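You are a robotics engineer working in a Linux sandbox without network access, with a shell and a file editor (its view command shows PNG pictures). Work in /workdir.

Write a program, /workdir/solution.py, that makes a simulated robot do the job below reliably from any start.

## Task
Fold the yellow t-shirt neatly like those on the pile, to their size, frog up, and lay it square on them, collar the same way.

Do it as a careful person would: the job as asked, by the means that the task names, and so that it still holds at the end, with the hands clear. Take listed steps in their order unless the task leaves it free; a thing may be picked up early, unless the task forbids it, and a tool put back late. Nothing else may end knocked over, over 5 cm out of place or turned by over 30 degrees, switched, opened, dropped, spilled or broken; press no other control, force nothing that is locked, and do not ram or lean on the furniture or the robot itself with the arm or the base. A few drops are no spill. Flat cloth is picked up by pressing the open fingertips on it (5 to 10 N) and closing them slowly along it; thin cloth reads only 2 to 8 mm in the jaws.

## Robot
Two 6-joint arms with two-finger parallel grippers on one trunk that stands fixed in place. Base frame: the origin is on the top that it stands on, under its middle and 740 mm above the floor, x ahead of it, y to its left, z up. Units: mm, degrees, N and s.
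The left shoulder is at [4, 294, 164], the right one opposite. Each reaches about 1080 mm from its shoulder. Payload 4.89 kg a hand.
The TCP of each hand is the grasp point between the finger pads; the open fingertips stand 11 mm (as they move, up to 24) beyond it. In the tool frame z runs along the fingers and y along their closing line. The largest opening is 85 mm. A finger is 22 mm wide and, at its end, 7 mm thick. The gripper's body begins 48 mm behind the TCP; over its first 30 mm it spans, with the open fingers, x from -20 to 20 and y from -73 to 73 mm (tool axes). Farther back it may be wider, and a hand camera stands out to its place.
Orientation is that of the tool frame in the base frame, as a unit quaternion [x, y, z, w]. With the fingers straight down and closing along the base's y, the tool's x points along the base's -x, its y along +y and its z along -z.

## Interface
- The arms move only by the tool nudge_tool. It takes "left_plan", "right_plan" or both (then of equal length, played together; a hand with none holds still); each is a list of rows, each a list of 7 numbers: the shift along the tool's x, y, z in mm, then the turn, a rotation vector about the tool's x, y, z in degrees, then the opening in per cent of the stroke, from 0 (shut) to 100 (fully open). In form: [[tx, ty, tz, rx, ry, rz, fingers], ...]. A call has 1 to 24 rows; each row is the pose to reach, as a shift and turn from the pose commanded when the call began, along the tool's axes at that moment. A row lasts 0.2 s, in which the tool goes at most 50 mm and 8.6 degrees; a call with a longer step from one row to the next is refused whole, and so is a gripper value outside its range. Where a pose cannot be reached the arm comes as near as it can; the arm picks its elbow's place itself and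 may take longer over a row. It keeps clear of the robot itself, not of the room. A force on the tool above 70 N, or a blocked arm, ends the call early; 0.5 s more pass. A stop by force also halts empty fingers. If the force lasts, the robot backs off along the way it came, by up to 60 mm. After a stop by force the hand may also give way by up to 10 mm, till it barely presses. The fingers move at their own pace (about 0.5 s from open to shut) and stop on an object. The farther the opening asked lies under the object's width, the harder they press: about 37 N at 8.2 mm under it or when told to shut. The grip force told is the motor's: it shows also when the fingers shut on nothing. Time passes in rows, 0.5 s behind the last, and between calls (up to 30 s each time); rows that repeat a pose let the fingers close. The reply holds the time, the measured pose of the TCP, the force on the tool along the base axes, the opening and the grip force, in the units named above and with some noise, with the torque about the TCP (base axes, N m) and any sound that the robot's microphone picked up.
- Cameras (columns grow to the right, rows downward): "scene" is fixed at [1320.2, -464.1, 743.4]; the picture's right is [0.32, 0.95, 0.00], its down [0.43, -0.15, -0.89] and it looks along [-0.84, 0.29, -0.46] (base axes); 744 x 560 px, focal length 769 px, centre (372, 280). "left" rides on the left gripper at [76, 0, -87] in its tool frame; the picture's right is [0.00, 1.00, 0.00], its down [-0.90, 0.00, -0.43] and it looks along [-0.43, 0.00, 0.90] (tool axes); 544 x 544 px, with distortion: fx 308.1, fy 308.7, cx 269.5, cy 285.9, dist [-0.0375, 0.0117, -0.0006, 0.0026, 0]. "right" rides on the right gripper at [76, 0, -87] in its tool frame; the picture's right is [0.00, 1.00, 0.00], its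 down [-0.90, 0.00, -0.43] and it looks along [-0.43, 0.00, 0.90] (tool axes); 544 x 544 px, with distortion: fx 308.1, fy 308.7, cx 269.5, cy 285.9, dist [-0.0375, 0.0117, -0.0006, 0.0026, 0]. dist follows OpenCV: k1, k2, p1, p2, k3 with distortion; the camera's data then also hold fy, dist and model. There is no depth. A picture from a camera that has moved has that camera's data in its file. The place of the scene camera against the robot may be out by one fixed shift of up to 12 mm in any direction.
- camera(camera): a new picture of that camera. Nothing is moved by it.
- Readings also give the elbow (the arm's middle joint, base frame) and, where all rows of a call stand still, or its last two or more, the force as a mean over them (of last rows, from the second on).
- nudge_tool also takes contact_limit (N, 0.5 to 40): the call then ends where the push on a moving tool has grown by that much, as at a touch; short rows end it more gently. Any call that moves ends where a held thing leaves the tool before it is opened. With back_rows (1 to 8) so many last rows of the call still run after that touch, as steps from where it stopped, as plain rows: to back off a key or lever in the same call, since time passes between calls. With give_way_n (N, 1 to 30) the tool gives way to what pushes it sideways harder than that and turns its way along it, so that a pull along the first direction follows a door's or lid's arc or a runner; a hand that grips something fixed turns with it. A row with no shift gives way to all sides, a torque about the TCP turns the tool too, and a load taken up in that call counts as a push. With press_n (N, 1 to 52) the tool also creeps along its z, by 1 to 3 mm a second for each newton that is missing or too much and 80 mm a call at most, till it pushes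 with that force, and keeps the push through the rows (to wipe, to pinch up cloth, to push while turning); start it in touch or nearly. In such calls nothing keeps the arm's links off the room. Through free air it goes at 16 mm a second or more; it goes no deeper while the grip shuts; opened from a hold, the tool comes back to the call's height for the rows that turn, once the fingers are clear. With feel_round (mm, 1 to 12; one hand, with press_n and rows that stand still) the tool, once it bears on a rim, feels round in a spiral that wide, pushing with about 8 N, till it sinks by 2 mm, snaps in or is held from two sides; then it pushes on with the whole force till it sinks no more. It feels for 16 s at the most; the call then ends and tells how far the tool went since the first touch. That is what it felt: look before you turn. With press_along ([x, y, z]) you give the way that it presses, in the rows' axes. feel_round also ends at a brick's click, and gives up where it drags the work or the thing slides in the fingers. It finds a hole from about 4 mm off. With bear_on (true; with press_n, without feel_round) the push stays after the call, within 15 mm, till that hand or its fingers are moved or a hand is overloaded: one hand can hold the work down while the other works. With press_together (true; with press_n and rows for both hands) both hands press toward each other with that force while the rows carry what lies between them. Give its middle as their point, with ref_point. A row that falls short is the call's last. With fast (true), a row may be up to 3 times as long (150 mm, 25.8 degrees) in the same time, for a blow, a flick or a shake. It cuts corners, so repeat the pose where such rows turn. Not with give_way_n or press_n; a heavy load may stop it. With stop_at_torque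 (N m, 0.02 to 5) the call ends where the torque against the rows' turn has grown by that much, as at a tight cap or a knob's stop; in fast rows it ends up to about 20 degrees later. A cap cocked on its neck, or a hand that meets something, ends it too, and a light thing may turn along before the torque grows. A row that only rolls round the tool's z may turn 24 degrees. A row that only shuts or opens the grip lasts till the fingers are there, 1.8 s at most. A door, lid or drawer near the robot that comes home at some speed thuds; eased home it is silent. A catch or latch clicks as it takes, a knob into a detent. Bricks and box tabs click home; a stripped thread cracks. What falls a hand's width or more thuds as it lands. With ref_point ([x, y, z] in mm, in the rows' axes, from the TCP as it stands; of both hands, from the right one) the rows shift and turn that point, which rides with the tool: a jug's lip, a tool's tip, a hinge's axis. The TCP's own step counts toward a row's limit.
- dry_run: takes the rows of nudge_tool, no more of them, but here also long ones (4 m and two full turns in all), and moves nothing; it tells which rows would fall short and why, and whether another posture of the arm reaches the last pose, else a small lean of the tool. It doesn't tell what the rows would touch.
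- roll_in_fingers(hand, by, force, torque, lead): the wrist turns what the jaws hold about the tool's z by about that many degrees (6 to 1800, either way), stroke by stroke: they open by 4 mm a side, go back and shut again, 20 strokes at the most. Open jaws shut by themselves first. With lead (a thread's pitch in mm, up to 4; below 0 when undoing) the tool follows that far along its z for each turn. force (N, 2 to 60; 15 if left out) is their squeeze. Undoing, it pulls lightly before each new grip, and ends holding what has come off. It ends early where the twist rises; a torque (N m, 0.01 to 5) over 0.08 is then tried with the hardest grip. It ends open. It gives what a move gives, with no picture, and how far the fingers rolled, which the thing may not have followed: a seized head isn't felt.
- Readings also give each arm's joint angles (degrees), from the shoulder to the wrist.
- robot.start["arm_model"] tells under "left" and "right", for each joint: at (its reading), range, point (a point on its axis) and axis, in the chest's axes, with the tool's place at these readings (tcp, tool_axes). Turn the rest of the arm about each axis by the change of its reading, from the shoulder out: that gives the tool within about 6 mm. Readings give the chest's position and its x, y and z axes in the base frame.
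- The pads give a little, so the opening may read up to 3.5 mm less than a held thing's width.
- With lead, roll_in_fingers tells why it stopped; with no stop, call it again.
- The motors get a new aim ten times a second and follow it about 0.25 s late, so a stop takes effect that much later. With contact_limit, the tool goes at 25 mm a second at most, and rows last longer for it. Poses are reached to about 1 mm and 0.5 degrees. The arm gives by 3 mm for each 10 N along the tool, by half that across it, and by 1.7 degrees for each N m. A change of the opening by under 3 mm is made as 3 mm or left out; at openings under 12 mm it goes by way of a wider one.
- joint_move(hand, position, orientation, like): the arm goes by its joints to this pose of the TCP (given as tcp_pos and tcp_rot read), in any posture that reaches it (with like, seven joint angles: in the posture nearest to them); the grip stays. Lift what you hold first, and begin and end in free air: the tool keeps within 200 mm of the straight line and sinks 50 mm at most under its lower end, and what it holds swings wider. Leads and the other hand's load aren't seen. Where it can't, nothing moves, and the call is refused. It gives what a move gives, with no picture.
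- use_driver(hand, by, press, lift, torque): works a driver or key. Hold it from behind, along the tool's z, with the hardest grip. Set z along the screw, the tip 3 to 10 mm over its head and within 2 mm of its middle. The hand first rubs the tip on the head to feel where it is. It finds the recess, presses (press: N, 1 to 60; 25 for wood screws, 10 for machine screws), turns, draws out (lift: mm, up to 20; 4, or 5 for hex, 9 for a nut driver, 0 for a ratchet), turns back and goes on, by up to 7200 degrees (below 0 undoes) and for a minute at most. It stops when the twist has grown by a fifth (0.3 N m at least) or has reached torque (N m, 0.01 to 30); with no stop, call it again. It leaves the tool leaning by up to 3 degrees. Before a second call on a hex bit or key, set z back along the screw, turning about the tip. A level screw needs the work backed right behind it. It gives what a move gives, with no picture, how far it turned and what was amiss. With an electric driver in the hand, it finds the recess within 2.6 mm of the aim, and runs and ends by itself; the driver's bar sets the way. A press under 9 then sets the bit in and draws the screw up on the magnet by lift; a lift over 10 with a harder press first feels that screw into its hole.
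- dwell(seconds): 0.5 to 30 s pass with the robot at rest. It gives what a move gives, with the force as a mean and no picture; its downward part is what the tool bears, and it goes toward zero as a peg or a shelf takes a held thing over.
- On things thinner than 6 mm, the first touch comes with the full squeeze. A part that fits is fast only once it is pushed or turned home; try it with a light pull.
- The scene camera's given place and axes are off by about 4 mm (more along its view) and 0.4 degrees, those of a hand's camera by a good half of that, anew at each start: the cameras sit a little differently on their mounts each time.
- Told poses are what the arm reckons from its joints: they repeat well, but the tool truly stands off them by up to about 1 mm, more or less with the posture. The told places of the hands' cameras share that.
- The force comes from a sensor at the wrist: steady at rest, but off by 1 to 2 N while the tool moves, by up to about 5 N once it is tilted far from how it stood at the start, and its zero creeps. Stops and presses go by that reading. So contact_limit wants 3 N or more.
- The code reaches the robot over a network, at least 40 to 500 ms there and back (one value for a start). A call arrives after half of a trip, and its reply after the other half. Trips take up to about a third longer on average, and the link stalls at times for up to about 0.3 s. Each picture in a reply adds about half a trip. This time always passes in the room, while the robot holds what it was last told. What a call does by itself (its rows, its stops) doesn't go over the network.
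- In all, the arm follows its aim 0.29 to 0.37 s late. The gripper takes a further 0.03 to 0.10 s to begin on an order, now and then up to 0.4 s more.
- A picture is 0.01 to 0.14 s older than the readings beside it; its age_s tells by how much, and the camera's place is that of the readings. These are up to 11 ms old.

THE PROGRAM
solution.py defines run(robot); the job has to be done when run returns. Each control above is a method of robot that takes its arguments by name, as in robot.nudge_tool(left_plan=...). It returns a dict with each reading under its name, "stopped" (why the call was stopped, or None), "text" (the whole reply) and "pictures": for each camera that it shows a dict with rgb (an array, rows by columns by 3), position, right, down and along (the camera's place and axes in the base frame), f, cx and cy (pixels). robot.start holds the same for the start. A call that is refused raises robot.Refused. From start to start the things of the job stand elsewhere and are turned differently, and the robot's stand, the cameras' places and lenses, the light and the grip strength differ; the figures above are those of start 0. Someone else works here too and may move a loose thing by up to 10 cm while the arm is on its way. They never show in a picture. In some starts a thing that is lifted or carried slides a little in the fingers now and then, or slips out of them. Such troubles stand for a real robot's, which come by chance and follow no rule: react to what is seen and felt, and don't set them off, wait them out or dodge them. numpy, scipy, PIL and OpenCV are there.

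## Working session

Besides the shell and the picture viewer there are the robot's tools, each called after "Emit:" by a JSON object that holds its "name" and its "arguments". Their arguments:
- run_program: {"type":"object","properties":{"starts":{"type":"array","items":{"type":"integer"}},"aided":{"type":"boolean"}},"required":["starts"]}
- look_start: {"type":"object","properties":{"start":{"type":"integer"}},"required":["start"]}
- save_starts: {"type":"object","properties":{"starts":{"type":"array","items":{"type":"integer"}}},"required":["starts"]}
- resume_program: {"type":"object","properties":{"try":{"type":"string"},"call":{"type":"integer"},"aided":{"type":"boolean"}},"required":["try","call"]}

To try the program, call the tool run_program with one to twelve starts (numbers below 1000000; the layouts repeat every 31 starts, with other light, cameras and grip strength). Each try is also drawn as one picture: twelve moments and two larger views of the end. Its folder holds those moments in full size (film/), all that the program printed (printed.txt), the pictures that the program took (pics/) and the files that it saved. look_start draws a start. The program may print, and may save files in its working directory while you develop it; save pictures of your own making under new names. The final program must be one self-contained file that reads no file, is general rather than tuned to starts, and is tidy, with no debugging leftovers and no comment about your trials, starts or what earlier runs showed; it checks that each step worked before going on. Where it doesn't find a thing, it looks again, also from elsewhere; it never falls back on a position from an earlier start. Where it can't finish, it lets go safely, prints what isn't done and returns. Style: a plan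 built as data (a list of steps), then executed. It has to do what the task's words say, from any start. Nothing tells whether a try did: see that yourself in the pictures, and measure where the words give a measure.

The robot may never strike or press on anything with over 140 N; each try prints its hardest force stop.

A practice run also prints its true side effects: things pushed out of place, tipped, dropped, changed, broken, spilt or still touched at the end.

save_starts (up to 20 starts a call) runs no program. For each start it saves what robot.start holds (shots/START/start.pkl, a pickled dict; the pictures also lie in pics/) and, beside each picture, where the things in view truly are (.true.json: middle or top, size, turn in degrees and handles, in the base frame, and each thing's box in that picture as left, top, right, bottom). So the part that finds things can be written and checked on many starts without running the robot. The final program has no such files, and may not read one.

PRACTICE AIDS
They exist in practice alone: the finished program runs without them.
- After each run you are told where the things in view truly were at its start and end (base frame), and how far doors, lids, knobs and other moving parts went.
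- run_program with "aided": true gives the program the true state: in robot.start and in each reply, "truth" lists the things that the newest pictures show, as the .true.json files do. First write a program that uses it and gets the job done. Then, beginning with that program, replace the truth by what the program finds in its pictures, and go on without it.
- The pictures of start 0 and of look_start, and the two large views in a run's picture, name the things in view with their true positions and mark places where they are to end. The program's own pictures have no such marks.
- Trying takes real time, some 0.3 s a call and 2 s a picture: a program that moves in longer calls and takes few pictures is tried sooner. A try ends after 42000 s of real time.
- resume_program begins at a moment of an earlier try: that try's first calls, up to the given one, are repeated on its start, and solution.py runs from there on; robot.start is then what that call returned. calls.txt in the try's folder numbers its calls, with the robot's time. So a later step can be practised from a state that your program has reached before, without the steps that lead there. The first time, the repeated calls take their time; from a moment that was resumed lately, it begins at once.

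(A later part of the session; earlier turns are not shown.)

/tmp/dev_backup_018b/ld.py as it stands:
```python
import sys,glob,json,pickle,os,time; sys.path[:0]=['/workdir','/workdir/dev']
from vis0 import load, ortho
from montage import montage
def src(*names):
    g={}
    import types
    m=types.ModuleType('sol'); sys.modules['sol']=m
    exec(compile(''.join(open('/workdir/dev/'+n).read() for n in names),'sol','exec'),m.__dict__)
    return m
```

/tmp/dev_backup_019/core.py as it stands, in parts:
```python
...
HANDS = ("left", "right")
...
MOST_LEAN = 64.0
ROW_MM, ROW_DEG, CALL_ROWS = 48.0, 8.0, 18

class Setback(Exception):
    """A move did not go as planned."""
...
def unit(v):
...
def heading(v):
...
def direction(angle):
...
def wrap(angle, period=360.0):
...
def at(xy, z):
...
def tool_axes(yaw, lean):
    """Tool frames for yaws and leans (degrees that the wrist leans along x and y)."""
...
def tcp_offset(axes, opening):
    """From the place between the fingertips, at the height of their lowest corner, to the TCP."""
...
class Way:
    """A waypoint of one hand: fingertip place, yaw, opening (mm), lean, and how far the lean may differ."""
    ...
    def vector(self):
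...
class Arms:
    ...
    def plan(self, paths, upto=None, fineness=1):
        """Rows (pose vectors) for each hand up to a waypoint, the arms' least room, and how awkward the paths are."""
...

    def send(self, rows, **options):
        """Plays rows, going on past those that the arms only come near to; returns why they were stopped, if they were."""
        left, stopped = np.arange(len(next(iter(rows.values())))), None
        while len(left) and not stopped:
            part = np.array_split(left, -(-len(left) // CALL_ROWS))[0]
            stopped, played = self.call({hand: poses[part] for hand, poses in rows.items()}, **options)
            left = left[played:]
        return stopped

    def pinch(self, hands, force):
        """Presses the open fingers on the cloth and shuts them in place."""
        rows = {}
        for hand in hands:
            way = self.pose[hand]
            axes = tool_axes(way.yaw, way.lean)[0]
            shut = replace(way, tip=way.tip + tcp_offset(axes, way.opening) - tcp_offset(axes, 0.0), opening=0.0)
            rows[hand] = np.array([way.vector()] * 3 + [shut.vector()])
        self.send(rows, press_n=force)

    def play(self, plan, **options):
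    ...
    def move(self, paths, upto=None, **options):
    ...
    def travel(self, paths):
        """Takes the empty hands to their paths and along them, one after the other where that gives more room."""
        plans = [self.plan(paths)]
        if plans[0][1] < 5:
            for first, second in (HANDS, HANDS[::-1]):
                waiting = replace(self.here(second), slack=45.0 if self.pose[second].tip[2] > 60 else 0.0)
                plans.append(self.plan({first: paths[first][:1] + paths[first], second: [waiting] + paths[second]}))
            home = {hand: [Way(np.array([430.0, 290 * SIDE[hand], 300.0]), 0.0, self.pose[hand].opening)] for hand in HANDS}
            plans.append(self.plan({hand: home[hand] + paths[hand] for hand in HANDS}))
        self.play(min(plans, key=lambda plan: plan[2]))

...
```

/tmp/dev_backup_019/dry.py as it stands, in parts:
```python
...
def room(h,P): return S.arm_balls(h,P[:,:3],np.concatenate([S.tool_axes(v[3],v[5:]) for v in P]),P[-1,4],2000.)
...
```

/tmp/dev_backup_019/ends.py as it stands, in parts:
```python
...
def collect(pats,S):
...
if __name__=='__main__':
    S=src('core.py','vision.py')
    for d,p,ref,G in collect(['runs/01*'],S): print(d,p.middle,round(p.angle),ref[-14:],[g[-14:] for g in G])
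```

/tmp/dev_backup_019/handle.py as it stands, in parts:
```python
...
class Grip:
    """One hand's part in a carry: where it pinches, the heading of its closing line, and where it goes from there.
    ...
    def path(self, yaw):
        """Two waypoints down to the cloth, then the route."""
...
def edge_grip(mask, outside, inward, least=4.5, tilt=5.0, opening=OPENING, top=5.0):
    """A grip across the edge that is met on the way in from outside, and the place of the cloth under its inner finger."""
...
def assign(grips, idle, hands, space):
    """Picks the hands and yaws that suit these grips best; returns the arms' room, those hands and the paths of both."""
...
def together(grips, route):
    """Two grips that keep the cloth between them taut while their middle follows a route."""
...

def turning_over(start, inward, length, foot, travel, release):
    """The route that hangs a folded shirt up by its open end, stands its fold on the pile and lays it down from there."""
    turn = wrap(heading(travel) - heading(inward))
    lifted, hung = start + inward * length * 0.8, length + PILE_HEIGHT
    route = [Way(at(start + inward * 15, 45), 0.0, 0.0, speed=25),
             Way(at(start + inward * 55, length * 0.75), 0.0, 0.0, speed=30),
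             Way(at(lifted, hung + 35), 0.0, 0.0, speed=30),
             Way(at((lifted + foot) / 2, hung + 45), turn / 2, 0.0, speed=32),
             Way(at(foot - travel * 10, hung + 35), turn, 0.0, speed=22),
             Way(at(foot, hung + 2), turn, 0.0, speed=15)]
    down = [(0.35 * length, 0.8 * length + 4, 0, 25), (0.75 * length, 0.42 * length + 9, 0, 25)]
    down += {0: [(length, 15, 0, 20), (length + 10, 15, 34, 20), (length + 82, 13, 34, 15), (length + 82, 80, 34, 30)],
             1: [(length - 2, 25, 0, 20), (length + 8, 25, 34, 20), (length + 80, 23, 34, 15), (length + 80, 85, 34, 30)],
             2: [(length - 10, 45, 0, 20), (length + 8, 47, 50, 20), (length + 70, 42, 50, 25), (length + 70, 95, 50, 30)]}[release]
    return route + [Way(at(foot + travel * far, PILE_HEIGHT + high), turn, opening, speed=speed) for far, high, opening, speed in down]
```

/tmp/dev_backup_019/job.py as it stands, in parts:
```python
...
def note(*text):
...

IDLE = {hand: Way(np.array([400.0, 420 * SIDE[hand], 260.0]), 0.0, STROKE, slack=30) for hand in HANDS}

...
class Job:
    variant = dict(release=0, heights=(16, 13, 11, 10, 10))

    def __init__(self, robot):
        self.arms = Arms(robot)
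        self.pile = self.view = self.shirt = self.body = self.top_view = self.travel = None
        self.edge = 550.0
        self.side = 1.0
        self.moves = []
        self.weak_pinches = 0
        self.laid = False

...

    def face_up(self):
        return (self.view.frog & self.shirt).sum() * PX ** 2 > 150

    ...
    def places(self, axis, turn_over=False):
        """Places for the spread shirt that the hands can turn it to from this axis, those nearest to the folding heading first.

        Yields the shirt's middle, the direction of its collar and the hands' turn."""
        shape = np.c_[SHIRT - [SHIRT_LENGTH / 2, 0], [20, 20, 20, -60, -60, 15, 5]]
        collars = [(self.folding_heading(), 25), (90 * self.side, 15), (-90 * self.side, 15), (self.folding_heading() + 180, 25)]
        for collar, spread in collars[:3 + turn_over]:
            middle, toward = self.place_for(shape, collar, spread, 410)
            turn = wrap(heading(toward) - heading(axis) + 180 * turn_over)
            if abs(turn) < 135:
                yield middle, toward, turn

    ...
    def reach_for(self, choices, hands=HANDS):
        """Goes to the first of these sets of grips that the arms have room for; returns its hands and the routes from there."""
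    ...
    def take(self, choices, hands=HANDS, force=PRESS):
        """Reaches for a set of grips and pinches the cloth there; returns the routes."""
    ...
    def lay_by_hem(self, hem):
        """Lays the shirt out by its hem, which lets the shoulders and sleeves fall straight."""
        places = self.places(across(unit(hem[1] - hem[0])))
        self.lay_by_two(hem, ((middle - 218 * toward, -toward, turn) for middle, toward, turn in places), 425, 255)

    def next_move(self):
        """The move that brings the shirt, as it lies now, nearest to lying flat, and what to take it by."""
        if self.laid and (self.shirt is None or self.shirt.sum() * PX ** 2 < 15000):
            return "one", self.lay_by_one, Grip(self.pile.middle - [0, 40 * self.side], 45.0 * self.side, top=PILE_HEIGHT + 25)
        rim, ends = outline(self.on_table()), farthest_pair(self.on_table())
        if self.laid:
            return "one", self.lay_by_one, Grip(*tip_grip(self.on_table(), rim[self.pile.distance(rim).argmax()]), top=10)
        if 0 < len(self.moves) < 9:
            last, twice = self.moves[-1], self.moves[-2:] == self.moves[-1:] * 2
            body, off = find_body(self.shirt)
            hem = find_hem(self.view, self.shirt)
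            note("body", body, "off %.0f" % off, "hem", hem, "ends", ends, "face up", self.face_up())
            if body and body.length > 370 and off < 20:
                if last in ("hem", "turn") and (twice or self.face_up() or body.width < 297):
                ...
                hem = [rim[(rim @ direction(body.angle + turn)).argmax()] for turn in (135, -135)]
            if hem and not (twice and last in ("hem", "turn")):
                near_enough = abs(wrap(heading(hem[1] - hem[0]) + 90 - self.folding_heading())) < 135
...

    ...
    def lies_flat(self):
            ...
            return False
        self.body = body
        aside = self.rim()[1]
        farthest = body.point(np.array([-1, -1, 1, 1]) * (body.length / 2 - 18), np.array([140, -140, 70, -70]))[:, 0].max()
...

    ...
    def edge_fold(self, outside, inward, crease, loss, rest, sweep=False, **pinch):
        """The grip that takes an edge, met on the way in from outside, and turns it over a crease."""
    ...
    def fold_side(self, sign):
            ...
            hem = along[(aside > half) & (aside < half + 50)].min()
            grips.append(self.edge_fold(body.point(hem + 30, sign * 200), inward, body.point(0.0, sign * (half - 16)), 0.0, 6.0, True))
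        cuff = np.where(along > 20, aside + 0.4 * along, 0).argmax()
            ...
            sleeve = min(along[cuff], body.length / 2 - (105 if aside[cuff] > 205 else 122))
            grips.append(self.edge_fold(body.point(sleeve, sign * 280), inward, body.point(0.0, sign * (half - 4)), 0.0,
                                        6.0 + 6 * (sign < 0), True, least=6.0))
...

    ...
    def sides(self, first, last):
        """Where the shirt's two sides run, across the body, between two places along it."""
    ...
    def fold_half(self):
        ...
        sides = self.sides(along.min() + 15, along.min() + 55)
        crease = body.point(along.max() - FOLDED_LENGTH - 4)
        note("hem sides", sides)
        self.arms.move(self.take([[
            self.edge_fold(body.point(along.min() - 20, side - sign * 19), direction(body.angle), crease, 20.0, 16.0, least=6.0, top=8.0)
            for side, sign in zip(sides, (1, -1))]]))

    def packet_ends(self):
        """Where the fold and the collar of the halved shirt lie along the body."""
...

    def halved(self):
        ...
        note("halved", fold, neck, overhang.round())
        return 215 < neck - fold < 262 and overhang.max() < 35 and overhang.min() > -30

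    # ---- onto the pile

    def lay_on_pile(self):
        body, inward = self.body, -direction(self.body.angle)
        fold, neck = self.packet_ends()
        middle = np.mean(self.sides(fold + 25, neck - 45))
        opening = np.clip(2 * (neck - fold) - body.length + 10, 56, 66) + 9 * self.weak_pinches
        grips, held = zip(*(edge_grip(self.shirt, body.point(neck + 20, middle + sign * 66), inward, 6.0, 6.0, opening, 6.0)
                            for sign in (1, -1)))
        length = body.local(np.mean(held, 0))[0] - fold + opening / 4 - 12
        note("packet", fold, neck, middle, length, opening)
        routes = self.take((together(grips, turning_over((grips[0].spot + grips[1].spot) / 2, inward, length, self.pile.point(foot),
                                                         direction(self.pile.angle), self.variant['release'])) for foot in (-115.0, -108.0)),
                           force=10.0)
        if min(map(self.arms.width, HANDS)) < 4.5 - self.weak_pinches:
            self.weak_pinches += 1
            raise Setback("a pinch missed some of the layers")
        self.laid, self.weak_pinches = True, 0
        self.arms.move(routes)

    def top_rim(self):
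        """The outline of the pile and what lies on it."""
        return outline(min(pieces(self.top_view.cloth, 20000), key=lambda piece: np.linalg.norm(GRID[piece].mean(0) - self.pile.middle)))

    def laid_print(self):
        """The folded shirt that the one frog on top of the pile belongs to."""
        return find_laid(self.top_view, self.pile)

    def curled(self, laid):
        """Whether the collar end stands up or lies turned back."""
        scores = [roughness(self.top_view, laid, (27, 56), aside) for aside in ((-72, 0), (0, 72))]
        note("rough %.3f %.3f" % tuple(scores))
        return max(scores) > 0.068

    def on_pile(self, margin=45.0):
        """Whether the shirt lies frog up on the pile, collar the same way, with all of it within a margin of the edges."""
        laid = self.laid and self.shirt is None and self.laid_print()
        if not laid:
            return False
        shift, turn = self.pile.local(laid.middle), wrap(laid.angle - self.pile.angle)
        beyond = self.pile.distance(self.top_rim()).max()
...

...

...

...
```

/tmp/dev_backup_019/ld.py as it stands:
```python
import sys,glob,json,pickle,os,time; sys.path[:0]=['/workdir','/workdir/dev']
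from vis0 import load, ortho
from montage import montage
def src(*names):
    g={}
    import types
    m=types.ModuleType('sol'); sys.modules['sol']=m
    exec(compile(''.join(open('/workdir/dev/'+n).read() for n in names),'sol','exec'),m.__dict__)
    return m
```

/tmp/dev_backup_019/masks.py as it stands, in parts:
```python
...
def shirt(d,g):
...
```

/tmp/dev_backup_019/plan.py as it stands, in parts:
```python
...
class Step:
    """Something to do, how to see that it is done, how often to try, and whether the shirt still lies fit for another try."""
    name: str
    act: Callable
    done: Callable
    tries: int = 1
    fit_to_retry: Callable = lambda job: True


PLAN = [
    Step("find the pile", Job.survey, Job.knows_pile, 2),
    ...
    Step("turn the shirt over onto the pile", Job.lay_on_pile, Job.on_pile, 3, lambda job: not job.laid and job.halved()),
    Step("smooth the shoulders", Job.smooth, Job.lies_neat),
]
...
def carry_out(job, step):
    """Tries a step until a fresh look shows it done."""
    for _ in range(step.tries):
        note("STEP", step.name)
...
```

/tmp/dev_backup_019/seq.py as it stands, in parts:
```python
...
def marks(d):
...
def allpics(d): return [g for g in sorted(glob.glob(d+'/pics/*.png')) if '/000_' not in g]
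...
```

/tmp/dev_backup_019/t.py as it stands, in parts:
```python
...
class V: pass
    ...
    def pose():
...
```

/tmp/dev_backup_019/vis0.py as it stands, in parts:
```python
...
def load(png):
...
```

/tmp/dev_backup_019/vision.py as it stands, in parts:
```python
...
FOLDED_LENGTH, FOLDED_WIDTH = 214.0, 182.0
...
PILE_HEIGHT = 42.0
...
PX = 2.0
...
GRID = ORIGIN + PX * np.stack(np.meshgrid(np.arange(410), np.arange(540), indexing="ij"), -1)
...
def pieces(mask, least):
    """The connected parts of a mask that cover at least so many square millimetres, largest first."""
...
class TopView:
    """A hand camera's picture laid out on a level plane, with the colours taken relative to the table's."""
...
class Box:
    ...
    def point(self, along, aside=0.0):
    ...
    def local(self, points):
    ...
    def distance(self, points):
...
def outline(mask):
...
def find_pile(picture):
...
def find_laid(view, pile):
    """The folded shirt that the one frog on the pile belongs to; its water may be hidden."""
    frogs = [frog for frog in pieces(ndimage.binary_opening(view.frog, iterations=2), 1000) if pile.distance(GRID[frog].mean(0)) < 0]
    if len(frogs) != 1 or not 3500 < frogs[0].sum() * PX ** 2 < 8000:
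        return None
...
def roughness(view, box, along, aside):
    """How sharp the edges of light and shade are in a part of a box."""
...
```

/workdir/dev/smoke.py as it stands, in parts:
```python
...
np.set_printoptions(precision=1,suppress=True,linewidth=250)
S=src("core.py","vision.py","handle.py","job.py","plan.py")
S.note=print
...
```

View /workdir/view/a.png

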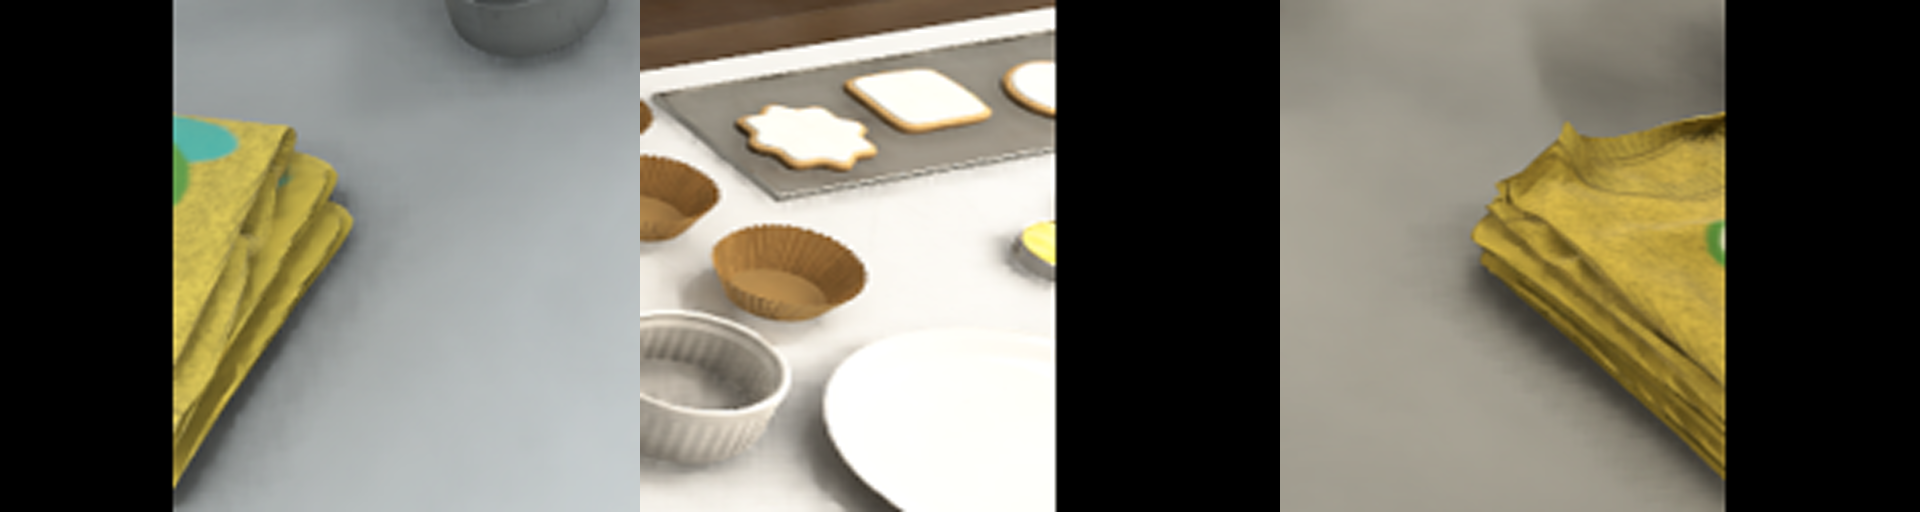

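```bash
cd /workdir/dev; python3 - <<'E'
import re
def sub(f,a,b,n=1):
    s=open(f).read(); assert s.count(a)>=1,(f,a); open(f,'w').write(s.replace(a,b) if n==0 else s.replace(a,b,n))
# ---- core
sub('core.py','ROW_MM, ROW_DEG, CALL_ROWS = 48.0, 8.0, 18','ROW_MM, ROW_DEG = 48.0, 8.0\nCLOTH_ROWS, FREE_ROWS = 12, 21       # rows in one call, with the hands on the cloth and clear of it')
sub('core.py','''    def send(self, rows, **options):''','''    def send(self, rows, most=CLOTH_ROWS, **options):''')
sub('core.py','-(-len(left) // CALL_ROWS)','-(-len(left) // most)')
sub('core.py','''        """Presses the open fingers on the cloth and shuts them in place."""
        rows = {}
        for hand in hands:
            way = self.pose[hand]
            axes = tool_axes(way.yaw, way.lean)[0]
            shut = replace(way, tip=way.tip + tcp_offset(axes, way.opening) - tcp_offset(axes, 0.0), opening=0.0)
            rows[hand] = np.array([way.vector()] * 3 + [shut.vector()])
        self.send(rows, press_n=force)
''','''        """Presses the open fingers on the cloth, gathers it between them and shuts them in place."""
        self.send({hand: np.array([self.pose[hand].vector()] * 3 + [self.closed(hand, 5 + self.pose[hand].opening / 5)])
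                   for hand in hands}, press_n=force)
        self.send({hand: self.closed(hand, 0.0)[None] for hand in hands})

    def closed(self, hand, opening):
        """The pose vector that moves a hand's fingers and nothing else."""
        way = self.pose[hand]
        axes = tool_axes(way.yaw, way.lean)[0]
        return replace(way, tip=way.tip + tcp_offset(axes, way.opening) - tcp_offset(axes, opening), opening=opening).vector()
''')
sub('core.py','''        self.play(min(plans, key=lambda plan: plan[2]))''','''        self.play(min(plans, key=lambda plan: plan[2]), most=FREE_ROWS)''')
# ---- vision
sub('vision.py','''    """The folded shirt that the one frog on the pile belongs to; its water may be hidden."""
    frogs = [frog for frog in pieces(ndimage.binary_opening(view.frog, iterations=2), 1000) if pile.distance(GRID[frog].mean(0)) < 0]
    if len(frogs) != 1 or not 3500 < frogs[0].sum() * PX ** 2 < 8000:''','''    """The folded shirt that the one whole frog on the pile belongs to; its water may be hidden."""
    frogs = [frog for frog in pieces(ndimage.binary_opening(view.frog, iterations=2), 3500) if pile.distance(GRID[frog].mean(0)) < 0]
    if len(frogs) != 1 or frogs[0].sum() * PX ** 2 > 8000:''')
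open('vision.py','a').write('''

def aimed_at_collar(body, mask):
    """A body turned about its hem so that its middle line runs between the two tips of the collar, if these show."""
    rim = outline(mask)
    along, aside = body.local(rim).T
    left, right = (rim[np.where((sign * aside > 15) & (sign * aside < 90), along + 0.1 * sign * aside, 0).argmax()] for sign in (1, -1))
    if not 88 < np.linalg.norm(left - right) < 120:
        return body
    hem = body.point(-body.length / 2)
    axis = unit((left + right) / 2 - hem)
    return replace(body, middle=hem + axis * body.length / 2, angle=heading(axis))
''')
# ---- handle
s=open('handle.py').read(); s=s[:s.index('def turning_over')]
s+='''def turning_over(start, inward, length, flap, foot, travel):
    """The route that hangs a folded shirt up by its open end, stands its fold on the pile and lays it down from there.

    The opened fingers then go on low, and the trailing one unrolls the flap that they held."""
    turn = wrap(heading(travel) - heading(inward))
    lifted, hung = start + inward * length * 0.8, length + PILE_HEIGHT
    route = [Way(at(start + inward * 15, 45), 0.0, 0.0, speed=25),
             Way(at(start + inward * 55, length * 0.75), 0.0, 0.0, speed=30),
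             Way(at(lifted, hung + 35), 0.0, 0.0, speed=30),
             Way(at((lifted + foot) / 2, hung + 45), turn / 2, 0.0, speed=32),
             Way(at(foot - travel * 10, hung + 35), turn, 0.0, speed=22),
             Way(at(foot, hung + 2), turn, 0.0, speed=15)]
    down = [(0.35 * length, 0.8 * length + 4, 0, 25), (0.75 * length, 0.42 * length + 9, 0, 25), (length, 15, 0, 20),
            (length + 10, 15, 34, 20), (length + flap + 40, 12, 34, 17), (length + flap + 44, 80, 34, 30)]
    return route + [Way(at(foot + travel * far, PILE_HEIGHT + high), turn, opening, speed=speed) for far, high, opening, speed in down]


def stroking(start, end, height, closing):
    """The grip that strokes from one place to another with the shut fingers."""
    return Grip(start, closing, [Way(at(end, height), 0.0, 0.0, speed=12), Way(at(end, height + 70), 0.0, 0.0, speed=25)], height, 0.0)
'''
open('handle.py','w').write(s)
# ---- job
sub('job.py','''    variant = dict(release=0, heights=(16, 13, 11, 10, 10))

''','')
sub('job.py','[20, 20, 20, -60, -60, 15, 5]','[20, 20, 20, -60, -60, 15, -3]')
sub('job.py','middle - 218 * toward','middle - 208 * toward')
sub('job.py','''            if hem and not (twice''','''            if last == "shoulders" and not hem:
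                hem = [rim[(rim @ direction(heading(self.travel) + turn)).argmax()] for turn in (135, -135)]
                hem = hem if 240 < np.linalg.norm(hem[0] - hem[1]) < 330 else None
            if hem and not (twice''')
sub('job.py','''        self.body = body
        aside''','''        self.body = aimed_at_collar(body, self.shirt)
        aside''')
sub('job.py','sign * (half - 16)','sign * (half - 11)')
sub('job.py','sign * (half - 4)','sign * (half - 2)')
sub('job.py','''        crease = body.point(along.max() - FOLDED_LENGTH - 4)
        note("hem sides", sides)
        self.arms.move(self.take([[
            self.edge_fold(body.point(along.min() - 20, side - sign * 19), direction(body.angle), crease, 20.0, 16.0, least=6.0, top=8.0)
            for side, sign in zip(sides, (1, -1))]]))
''','''        crease = body.point(along.max() - FOLDED_LENGTH - 12)
        note("hem sides", sides)
        self.arms.move(self.take(
            [self.edge_fold(body.point(along.min() - 20, side - sign * inset), direction(body.angle), crease, 20.0, 16.0,
                            least=least, top=8.0) for side, sign in zip(sides, (1, -1))]
            for least, inset in ((6.0, 20), (6.0, 28), (12.0, 14), (18.0, 20), (28.0, 20), (28.0, 30))))
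''')
sub('job.py','return 215 < neck - fold < 262','return 222 < neck - fold < 266')
s=open('job.py').read(); s=s[:s.index('    # ---- onto the pile')]
s+='''    # ---- onto the pile

    def lay_on_pile(self):
        body, inward = self.body, -direction(self.body.angle)
        fold, neck = self.packet_ends()
        middle = np.mean(self.sides(fold + 25, neck - 45))
        opening = min(np.clip(2 * (neck - fold) - body.length + 14, 56, 74) + 9 * self.weak_pinches, 82)
        grips, held = zip(*(edge_grip(self.shirt, body.point(neck + 20, middle + sign * 66), inward, 6.0, 6.0, opening, 6.0)
                            for sign in (1, -1)))
        length, flap = body.local(np.mean(held, 0))[0] - fold + opening / 4 - 12, 0.75 * opening + 15
        note("packet", fold, neck, middle, length, opening)
        routes = self.take((together(grips, turning_over((grips[0].spot + grips[1].spot) / 2, inward, length, flap - short,
                                                         self.pile.point(118 - (neck - fold) + ahead), direction(self.pile.angle)))
                            for ahead, short in ((4, 0), (11, 0), (4, 18), (18, 18))), force=10.0)
        if min(map(self.arms.width, HANDS)) < 4.5 - self.weak_pinches:
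            self.weak_pinches += 1
            raise Setback("a pinch missed some of the layers")
        self.laid, self.weak_pinches, self.strokes = True, 0, 0
        self.arms.move(routes)

    def top_rim(self):
        """The outline of the pile and what lies on it."""
        return outline(min(pieces(self.top_view.cloth, 20000), key=lambda piece: np.linalg.norm(GRID[piece].mean(0) - self.pile.middle)))

    def laid_print(self):
        """The folded shirt that the frog on top of the pile belongs to."""
        return find_laid(self.top_view, self.pile)

    def curled(self):
        """Whether the collar end stands up or lies turned back."""
        scores = [roughness(self.top_view, self.laid_print(), (27, 56), aside) for aside in ((-72, 0), (0, 72))]
        note("rough %.3f %.3f" % tuple(scores))
        return max(scores) > 0.068

    def offsets(self):
        """How far the laid shirt lies ahead of its place, and to the left of it at its collar end and at its fold."""
        along, aside = self.pile.local(self.top_rim()).T
        offsets = [self.pile.local(self.laid_print().middle)[0] - 2]
        for station in (STATION, -STATION):
            near = aside[np.abs(along - station) < 20]
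            spare = max(np.ptp(near) - FOLDED_WIDTH - 2, 0)
            offsets.append(np.clip(near.max() + near.min(), -spare, spare))
        note("offsets", np.round(offsets))
        return offsets

    def on_pile(self, margin=70.0):
        """Whether the shirt lies frog up on the pile, collar the same way, with all of it within a margin of the edges."""
        laid = self.laid and not self.beside_pile() and self.laid_print()
        if not laid:
            return False
        shift, turn = self.pile.local(laid.middle), wrap(laid.angle - self.pile.angle)
        beyond = self.pile.distance(self.top_rim()).max()
        note("on pile", shift, turn, beyond)
        return max(np.abs(shift).max(), beyond) < margin and abs(turn) < 4 + 0.4 * margin

    def lies_neat(self):
        """Whether the shirt lies flat and square on the pile; the more strokes it has had, the less exactly it need lie."""
        play = min(9 + 2 * self.strokes, 19)
        return self.on_pile(24.0) and not self.curled() and np.abs(self.offsets()).max() < play

    def stroke(self, lines, height):
        """Strokes from place to place on the pile, with both hands at once where they have room."""
        strokes = [stroking(self.pile.point(*start), self.pile.point(*end), PILE_HEIGHT + height, self.pile.angle) for start, end in lines]
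        note("stroke", np.round(lines).tolist(), height)
        at_once = assign(strokes, IDLE, HANDS, self.arms.space)[0] > 5
        for group in [strokes] if at_once else [[stroke] for stroke in strokes]:
            self.arms.move(self.reach_for([group])[1])

    def drag(self, ahead, front, back, height):
        """Draws the shirt back from these offsets with two fingertips, at the end that has to lead."""
        at_collar = abs(front) - 2 * ahead > abs(back)
        station, left = (STATION, front) if at_collar else (-STATION, back)
        lines = []
        for aside in (55.0, -55.0):
            place = np.array([station - 5, aside])
            offset = np.array([ahead - aside * (front - back) / (2 * STATION), left])
            lines.append((place + offset, place - DRAG_LAG * unit(offset) * (np.linalg.norm(offset) > 6)))
        self.stroke(lines, height - 3 * at_collar)

    def smooth(self):
        """Strokes the collar end flat if it is curled, or else draws the shirt square onto the pile."""
        ahead, front, back = self.offsets()
        height = max(14 - 1.5 * self.strokes, 10)
        self.strokes += 1
        if self.curled():
            self.stroke([((ahead + 55, front + aside), (ahead + 122, front + aside)) for aside in (60, -60)], height - 2)
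        else:
            self.drag(ahead, front, back, height)
'''
open('job.py','w').write(s)
sub('job.py','        self.weak_pinches = 0\n','        self.weak_pinches = self.strokes = 0\n')
sub('job.py','''IDLE = {''','''STATION = 60.0        # the laid shirt is measured and drawn this far ahead of its middle and behind it
DRAG_LAG = 6.0        # a fingertip slides this far before the shirt follows it
IDLE = {''')
sub('job.py','''        if self.laid and (self.shirt is None or self.shirt.sum() * PX ** 2 < 15000):''','''        if self.laid and not self.beside_pile():''')
sub('job.py','''    def face_up(self):''','''    def beside_pile(self):
        return self.shirt is not None and self.shirt.sum() * PX ** 2 > 15000

    def face_up(self):''')
# ---- plan
sub('plan.py','''    """Something to do, how to see that it is done, how often to try, and whether the shirt still lies fit for another try."""''','''    """Something to do, how to see that it is done, how often to try, and whether the shirt still lies fit for another try.

    A step that is only done at need is left out when the last look shows it done already."""''')
sub('plan.py','''lambda job: True

''','''lambda job: True
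    at_need: bool = False

''')
sub('plan.py','''    Step("smooth the shoulders", Job.smooth, Job.lies_neat),''','''    Step("smooth and square it on the pile", Job.smooth, Job.lies_neat, 8, partial(Job.on_pile, margin=85.0), at_need=True),''')
sub('plan.py','''    for _ in range(step.tries):''','''    if step.at_need and step.done(job):
        return True
    for _ in range(step.tries):''')
E
cat > /tmp/o.py <<'E'
import sys; sys.path.insert(0,'/workdir/dev')
from ends import *
np.set_printoptions(precision=0,suppress=True,linewidth=250)
S=src('core.py','vision.py','handle.py','job.py')
for d,p,ref,G in collect(sys.argv[1:],S):
    j=S.Job.__new__(S.Job); j.pile=p
    for g in [ref]+G:
        j.top_view=S.TopView(load(g),58.)
        l=j.laid_print()
        if l is None: print(g,None); continue
        along,aside=p.local(j.top_rim()).T
        W=[(round(aside[np.abs(along-a)<20].max()),round(aside[np.abs(along-a)<20].min())) for a in (60,-60)]
        sh=[round(S.roughness(j.top_view,l,(a,b),s),3) for a,b in ((27,56),(60,84)) for s in ((-76,-56),(56,76))]
        print(g[5:],np.array(j.offsets()),W,p.local(l.middle),round(S.wrap(l.angle-p.angle)),'ext',round(along.min()),round(along.max()),j.curled(),sh)
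E
cd /workdir; python3 /tmp/o.py 'runs/019*' 'runs/018*'
```

```text
018_start62/pics/072_left.png [-0.  0.  0.] [(84, -91), (80, -84)] [ 2. -1.] -1 ext -106 104 False [0.008, 0.01, 0.013, 0.031]
018_start62/pics/084_left.png [-26.   0.   0.] [(86, -90), (86, -97)] [-24.  -4.] 0 ext -108 106 True [0.024, 0.056, 0.085, 0.083]
018_start65/pics/079_left.png [0. 0. 0.] [(83, -92), (78, -85)] [ 2. -1.] 0 ext -104 105 False [0.01, 0.011, 0.015, 0.03]
018_start65/pics/089_left.png [21.  0.  0.] [(85, -89), (89, -85)] [23.  1.] -1 ext -76 136 False [0.024, 0.014, 0.043, 0.016]
018_start65/pics/092_left.png [21.  0.  0.] [(85, -89), (90, -85)] [23.  1.] -1 ext -76 136 False [0.02, 0.015, 0.039, 0.016]
018_start69/pics/124_left.png [-2.  0.  0.] [(87, -96), (77, -91)] [ 0. -2.] 1 ext -106 107 False [0.01, 0.01, 0.012, 0.032]
018_start69/pics/134_left.png [ 37. -18.  -6.] [(94, -112), (81, -108)] [39.  5.] 3 ext -92 132 True [0.123, 0.135, 0.058, 0.09]
018_start69/pics/137_left.png [ 37. -17.  -7.] [(94, -111), (82, -108)] [39.  6.] 4 ext -93 131 True [0.102, 0.135, 0.057, 0.098]
018_start75/pics/067_left.png [-2.  0.  0.] [(88, -92), (80, -87)] [ 0. -0.] 1 ext -107 106 False [0.008, 0.009, 0.01, 0.032]
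018_start75/pics/078_left.png [-4.  0.  0.] [(90, -92), (96, -87)] [-2.  3.] -5 ext -107 105 True [0.052, 0.044, 0.204, 0.134]
018_start75/pics/083_left.png [-4.  0.  0.] [(90, -91), (97, -86)] [-2. -1.] -8 ext -107 105 True [0.077, 0.076, 0.049, 0.093]
018_start75/pics/089_left.png [3. 0. 0.] [(90, -92), (97, -86)] [ 5. -5.] -9 ext -107 105 True [0.07, 0.104, 0.067, 0.065]
018_start75/pics/095_left.png [8. 0. 0.] [(90, -92), (97, -86)] [10. -8.] -10 ext -107 112 False [0.095, 0.006, 0.071, 0.045]
018_start75/pics/098_left.png [8. 0. 0.] [(90, -92), (97, -86)] [10. -7.] -10 ext -107 112 False [0.098, 0.01, 0.071, 0.046]
018_start82/pics/082_left.png [0. 0. 0.] [(84, -92), (79, -85)] [ 2. -2.] -1 ext -104 105 False [0.009, 0.01, 0.011, 0.032]
018_start82/pics/096_left.png [-13.   0.   4.] [(90, -91), (104, -84)] [-11.  15.] 0 ext -112 110 True [0.167, 0.018, 0.044, 0.043]
019_start109/pics/080_right.png [-15.   0.   0.] [(72, -100), (67, -100)] [-13. -15.] 1 ext -116 101 False [0.008, 0.009, 0.012, 0.032]
019_start109/pics/091_right.png [-42.   0.  -6.] [(78, -100), (67, -123)] [-40. -19.] 15 ext -136 101 False [0.048, 0.044, 0.091, 0.03]
019_start109/pics/097_right.png [-19.   0.  -7.] [(77, -102), (74, -117)] [-17. -14.] 8 ext -115 114 False [0.014, 0.021, 0.019, 0.018]
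019_start109/pics/102_right.png [-5.  0. -7.] [(77, -102), (74, -117)] [ -3. -16.] 4 ext -107 114 False [0.018, 0.014, 0.02, 0.024]
019_start109/pics/106_right.png [-5.  0. -7.] [(77, -102), (74, -117)] [ -3. -17.] 3 ext -107 114 False [0.016, 0.014, 0.023, 0.028]
019_start115/pics/098_right.png [0. 0. 0.] [(82, -94), (79, -85)] [ 2. -2.] -1 ext -103 107 False [0.012, 0.011, 0.013, 0.034]
019_start115/pics/108_right.png [-23.   2. -11.] [(96, -94), (93, -105)] [-21.   2.] 0 ext -110 113 False [0.021, 0.031, 0.032, 0.072]
019_start115/pics/116_right.png [ -5.   7. -15.] [(100, -94), (92, -107)] [-3. 12.] 14 ext -106 116 False [0.016, 0.046, 0.051, 0.041]
019_start115/pics/122_right.png [ -3.   5. -14.] [(99, -94), (93, -107)] [-1. 12.] 14 ext -104 116 False [0.016, 0.046, 0.057, 0.043]
019_start115/pics/127_right.png [  4.   3. -13.] [(97, -94), (94, -106)] [ 6. 10.] 10 ext -103 121 False [0.017, 0.038, 0.025, 0.024]
019_start115/pics/133_right.png [  4.   2. -12.] [(96, -94), (94, -106)] [ 6. 10.] 10 ext -103 121 False [0.015, 0.043, 0.028, 0.027]
019_start115/pics/138_right.png [  6.   2. -13.] [(96, -94), (94, -106)] [8. 9.] 9 ext -103 122 False [0.014, 0.029, 0.022, 0.026]
019_start115/pics/141_right.png [  5.   1. -13.] [(95, -94), (94, -106)] [7. 9.] 10 ext -103 122 False [0.015, 0.038, 0.022, 0.025]
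019_start93/pics/079_left.png [0. 0. 0.] [(83, -93), (79, -85)] [ 2. -1.] -1 ext -105 106 False [0.008, 0.012, 0.015, 0.034]
019_start93/pics/089_left.png [-3.  0.  0.] [(83, -93), (88, -91)] [-1. -8.] -4 ext -105 109 False [0.026, 0.014, 0.068, 0.031]
019_start93/pics/092_left.png [-3.  0.  0.] [(83, -93), (88, -91)] [-1. -8.] -4 ext -105 109 False [0.027, 0.014, 0.07, 0.031]
019_start96/pics/066_left.png [-1.  0.  0.] [(82, -93), (79, -85)] [ 1. -1.] -1 ext -105 105 False [0.01, 0.011, 0.015, 0.032]
019_start96/pics/076_left.png [-1.  0.  0.] [(93, -93), (96, -84)] [ 1. 13.] -1 ext -106 109 True [0.034, 0.05, 0.071, 0.15]
019_start96/pics/082_left.png [66.  5.  9.] [(97, -93), (109, -84)] [68. 15.] -4 ext -105 138 False [0.053, 0.03, 0.041, 0.006]
019_start96/pics/085_left.png [66.  4. 10.] [(97, -93), (109, -84)] [68. 16.] -4 ext -106 138 False [0.051, 0.031, 0.043, 0.007]
019_start98/pics/077_left.png [-1.  0.  0.] [(84, -90), (77, -84)] [ 1. -0.] 1 ext -104 103 False [0.007, 0.01, 0.017, 0.028]
019_start98/pics/088_left.png [2. 0. 0.] [(84, -92), (78, -88)] [  4. -19.] -1 ext -103 106 True [0.078, 0.064, 0.165, 0.039]
019_start98/pics/094_left.png [64.  0.  0.] [(84, -90), (83, -88)] [ 66. -18.] -3 ext -104 144 False [0.057, 0.012, 0.032, 0.021]
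019_start98/pics/097_left.png [64.  0.  0.] [(84, -90), (83, -88)] [ 66. -19.] -3 ext -104 144 False [0.056, 0.011, 0.027, 0.019]
019_start99/pics/110_left.png [1. 0. 0.] [(84, -91), (79, -84)] [ 3. -1.] -1 ext -103 106 False [0.01, 0.01, 0.013, 0.033]
019_start99/pics/120_left.png [-10.   0.   0.] [(84, -94), (87, -92)] [ -8. -17.] -11 ext -102 108 True [0.085, 0.059, 0.074, 0.072]
019_start99/pics/126_left.png [ 7.  0. -0.] [(84, -98), (92, -93)] [  9. -17.] -10 ext -103 120 False [0.071, 0.02, 0.071, 0.037]
019_start99/pics/129_left.png [ 7.  0. -0.] [(84, -98), (92, -93)] [  9. -17.] -10 ext -103 120 False [0.072, 0.019, 0.071, 0.037]
```

```bash
cd /workdir; cat > dev/nudge.py <<'E'
import sys,re; sys.path.insert(0,'/workdir/dev')
from ld import *
import numpy as np, seq
S=src('core.py','vision.py')
for d in sorted(sum((glob.glob(p) for p in sys.argv[1:]),[])):
    if not os.path.exists(d+'/log.txt'): continue
    txt=open(d+'/log.txt').read()
    m=re.search(r'^pile Box\(middle=array\(\[ *(-?[\d.]+) *, *(-?[\d.]+) *\]\)',txt,re.M)
    if not m: continue
    hand='left' if float(m[2])>0 else 'right'; M=seq.marks(d); P=seq.allpics(d); last=None; what=''; out=[]
    for g in P:
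        if hand in g and json.load(open(g[:-4]+'.json'))['position'][2]<540:
            p=S.find_pile(load(g))
            if p and last and (np.linalg.norm(p.middle-last.middle)>4 or abs(S.wrap(p.angle-last.angle))>2.5): out.append('%s after%s: %s %.0f'%(g[-13:-4],what,(p.middle-last.middle).round(),S.wrap(p.angle-last.angle)))
            last=p or last
        if g in M and M[g]['t']: what=M[g]['t']
        if 'turn the' in what: break
    print(d[5:],out)
E
python3 dev/nudge.py 'runs/019*' 'runs/018*'
```

```text
018_start62 []
018_start63 []
018_start64 []
018_start65 []
018_start69 []
018_start71 []
018_start75 []
018_start78 ['052_right after top FLIP: [-4. -4.] -1', '062_right after top FLIP: [-3. -4.] -1']
018_start82 []
018_start84 []
018_start88 []
018_start91 []
019_start100 []
019_start102 []
019_start103 []
019_start109 ['041_right after sleeves: [-23.  -5.] 1']
019_start113 []
019_start115 []
019_start93 []
019_start94 ['076_right after sleeves: [-17.  -0.] 12']
019_start95 []
019_start96 []
019_start98 []
019_start99 []
```

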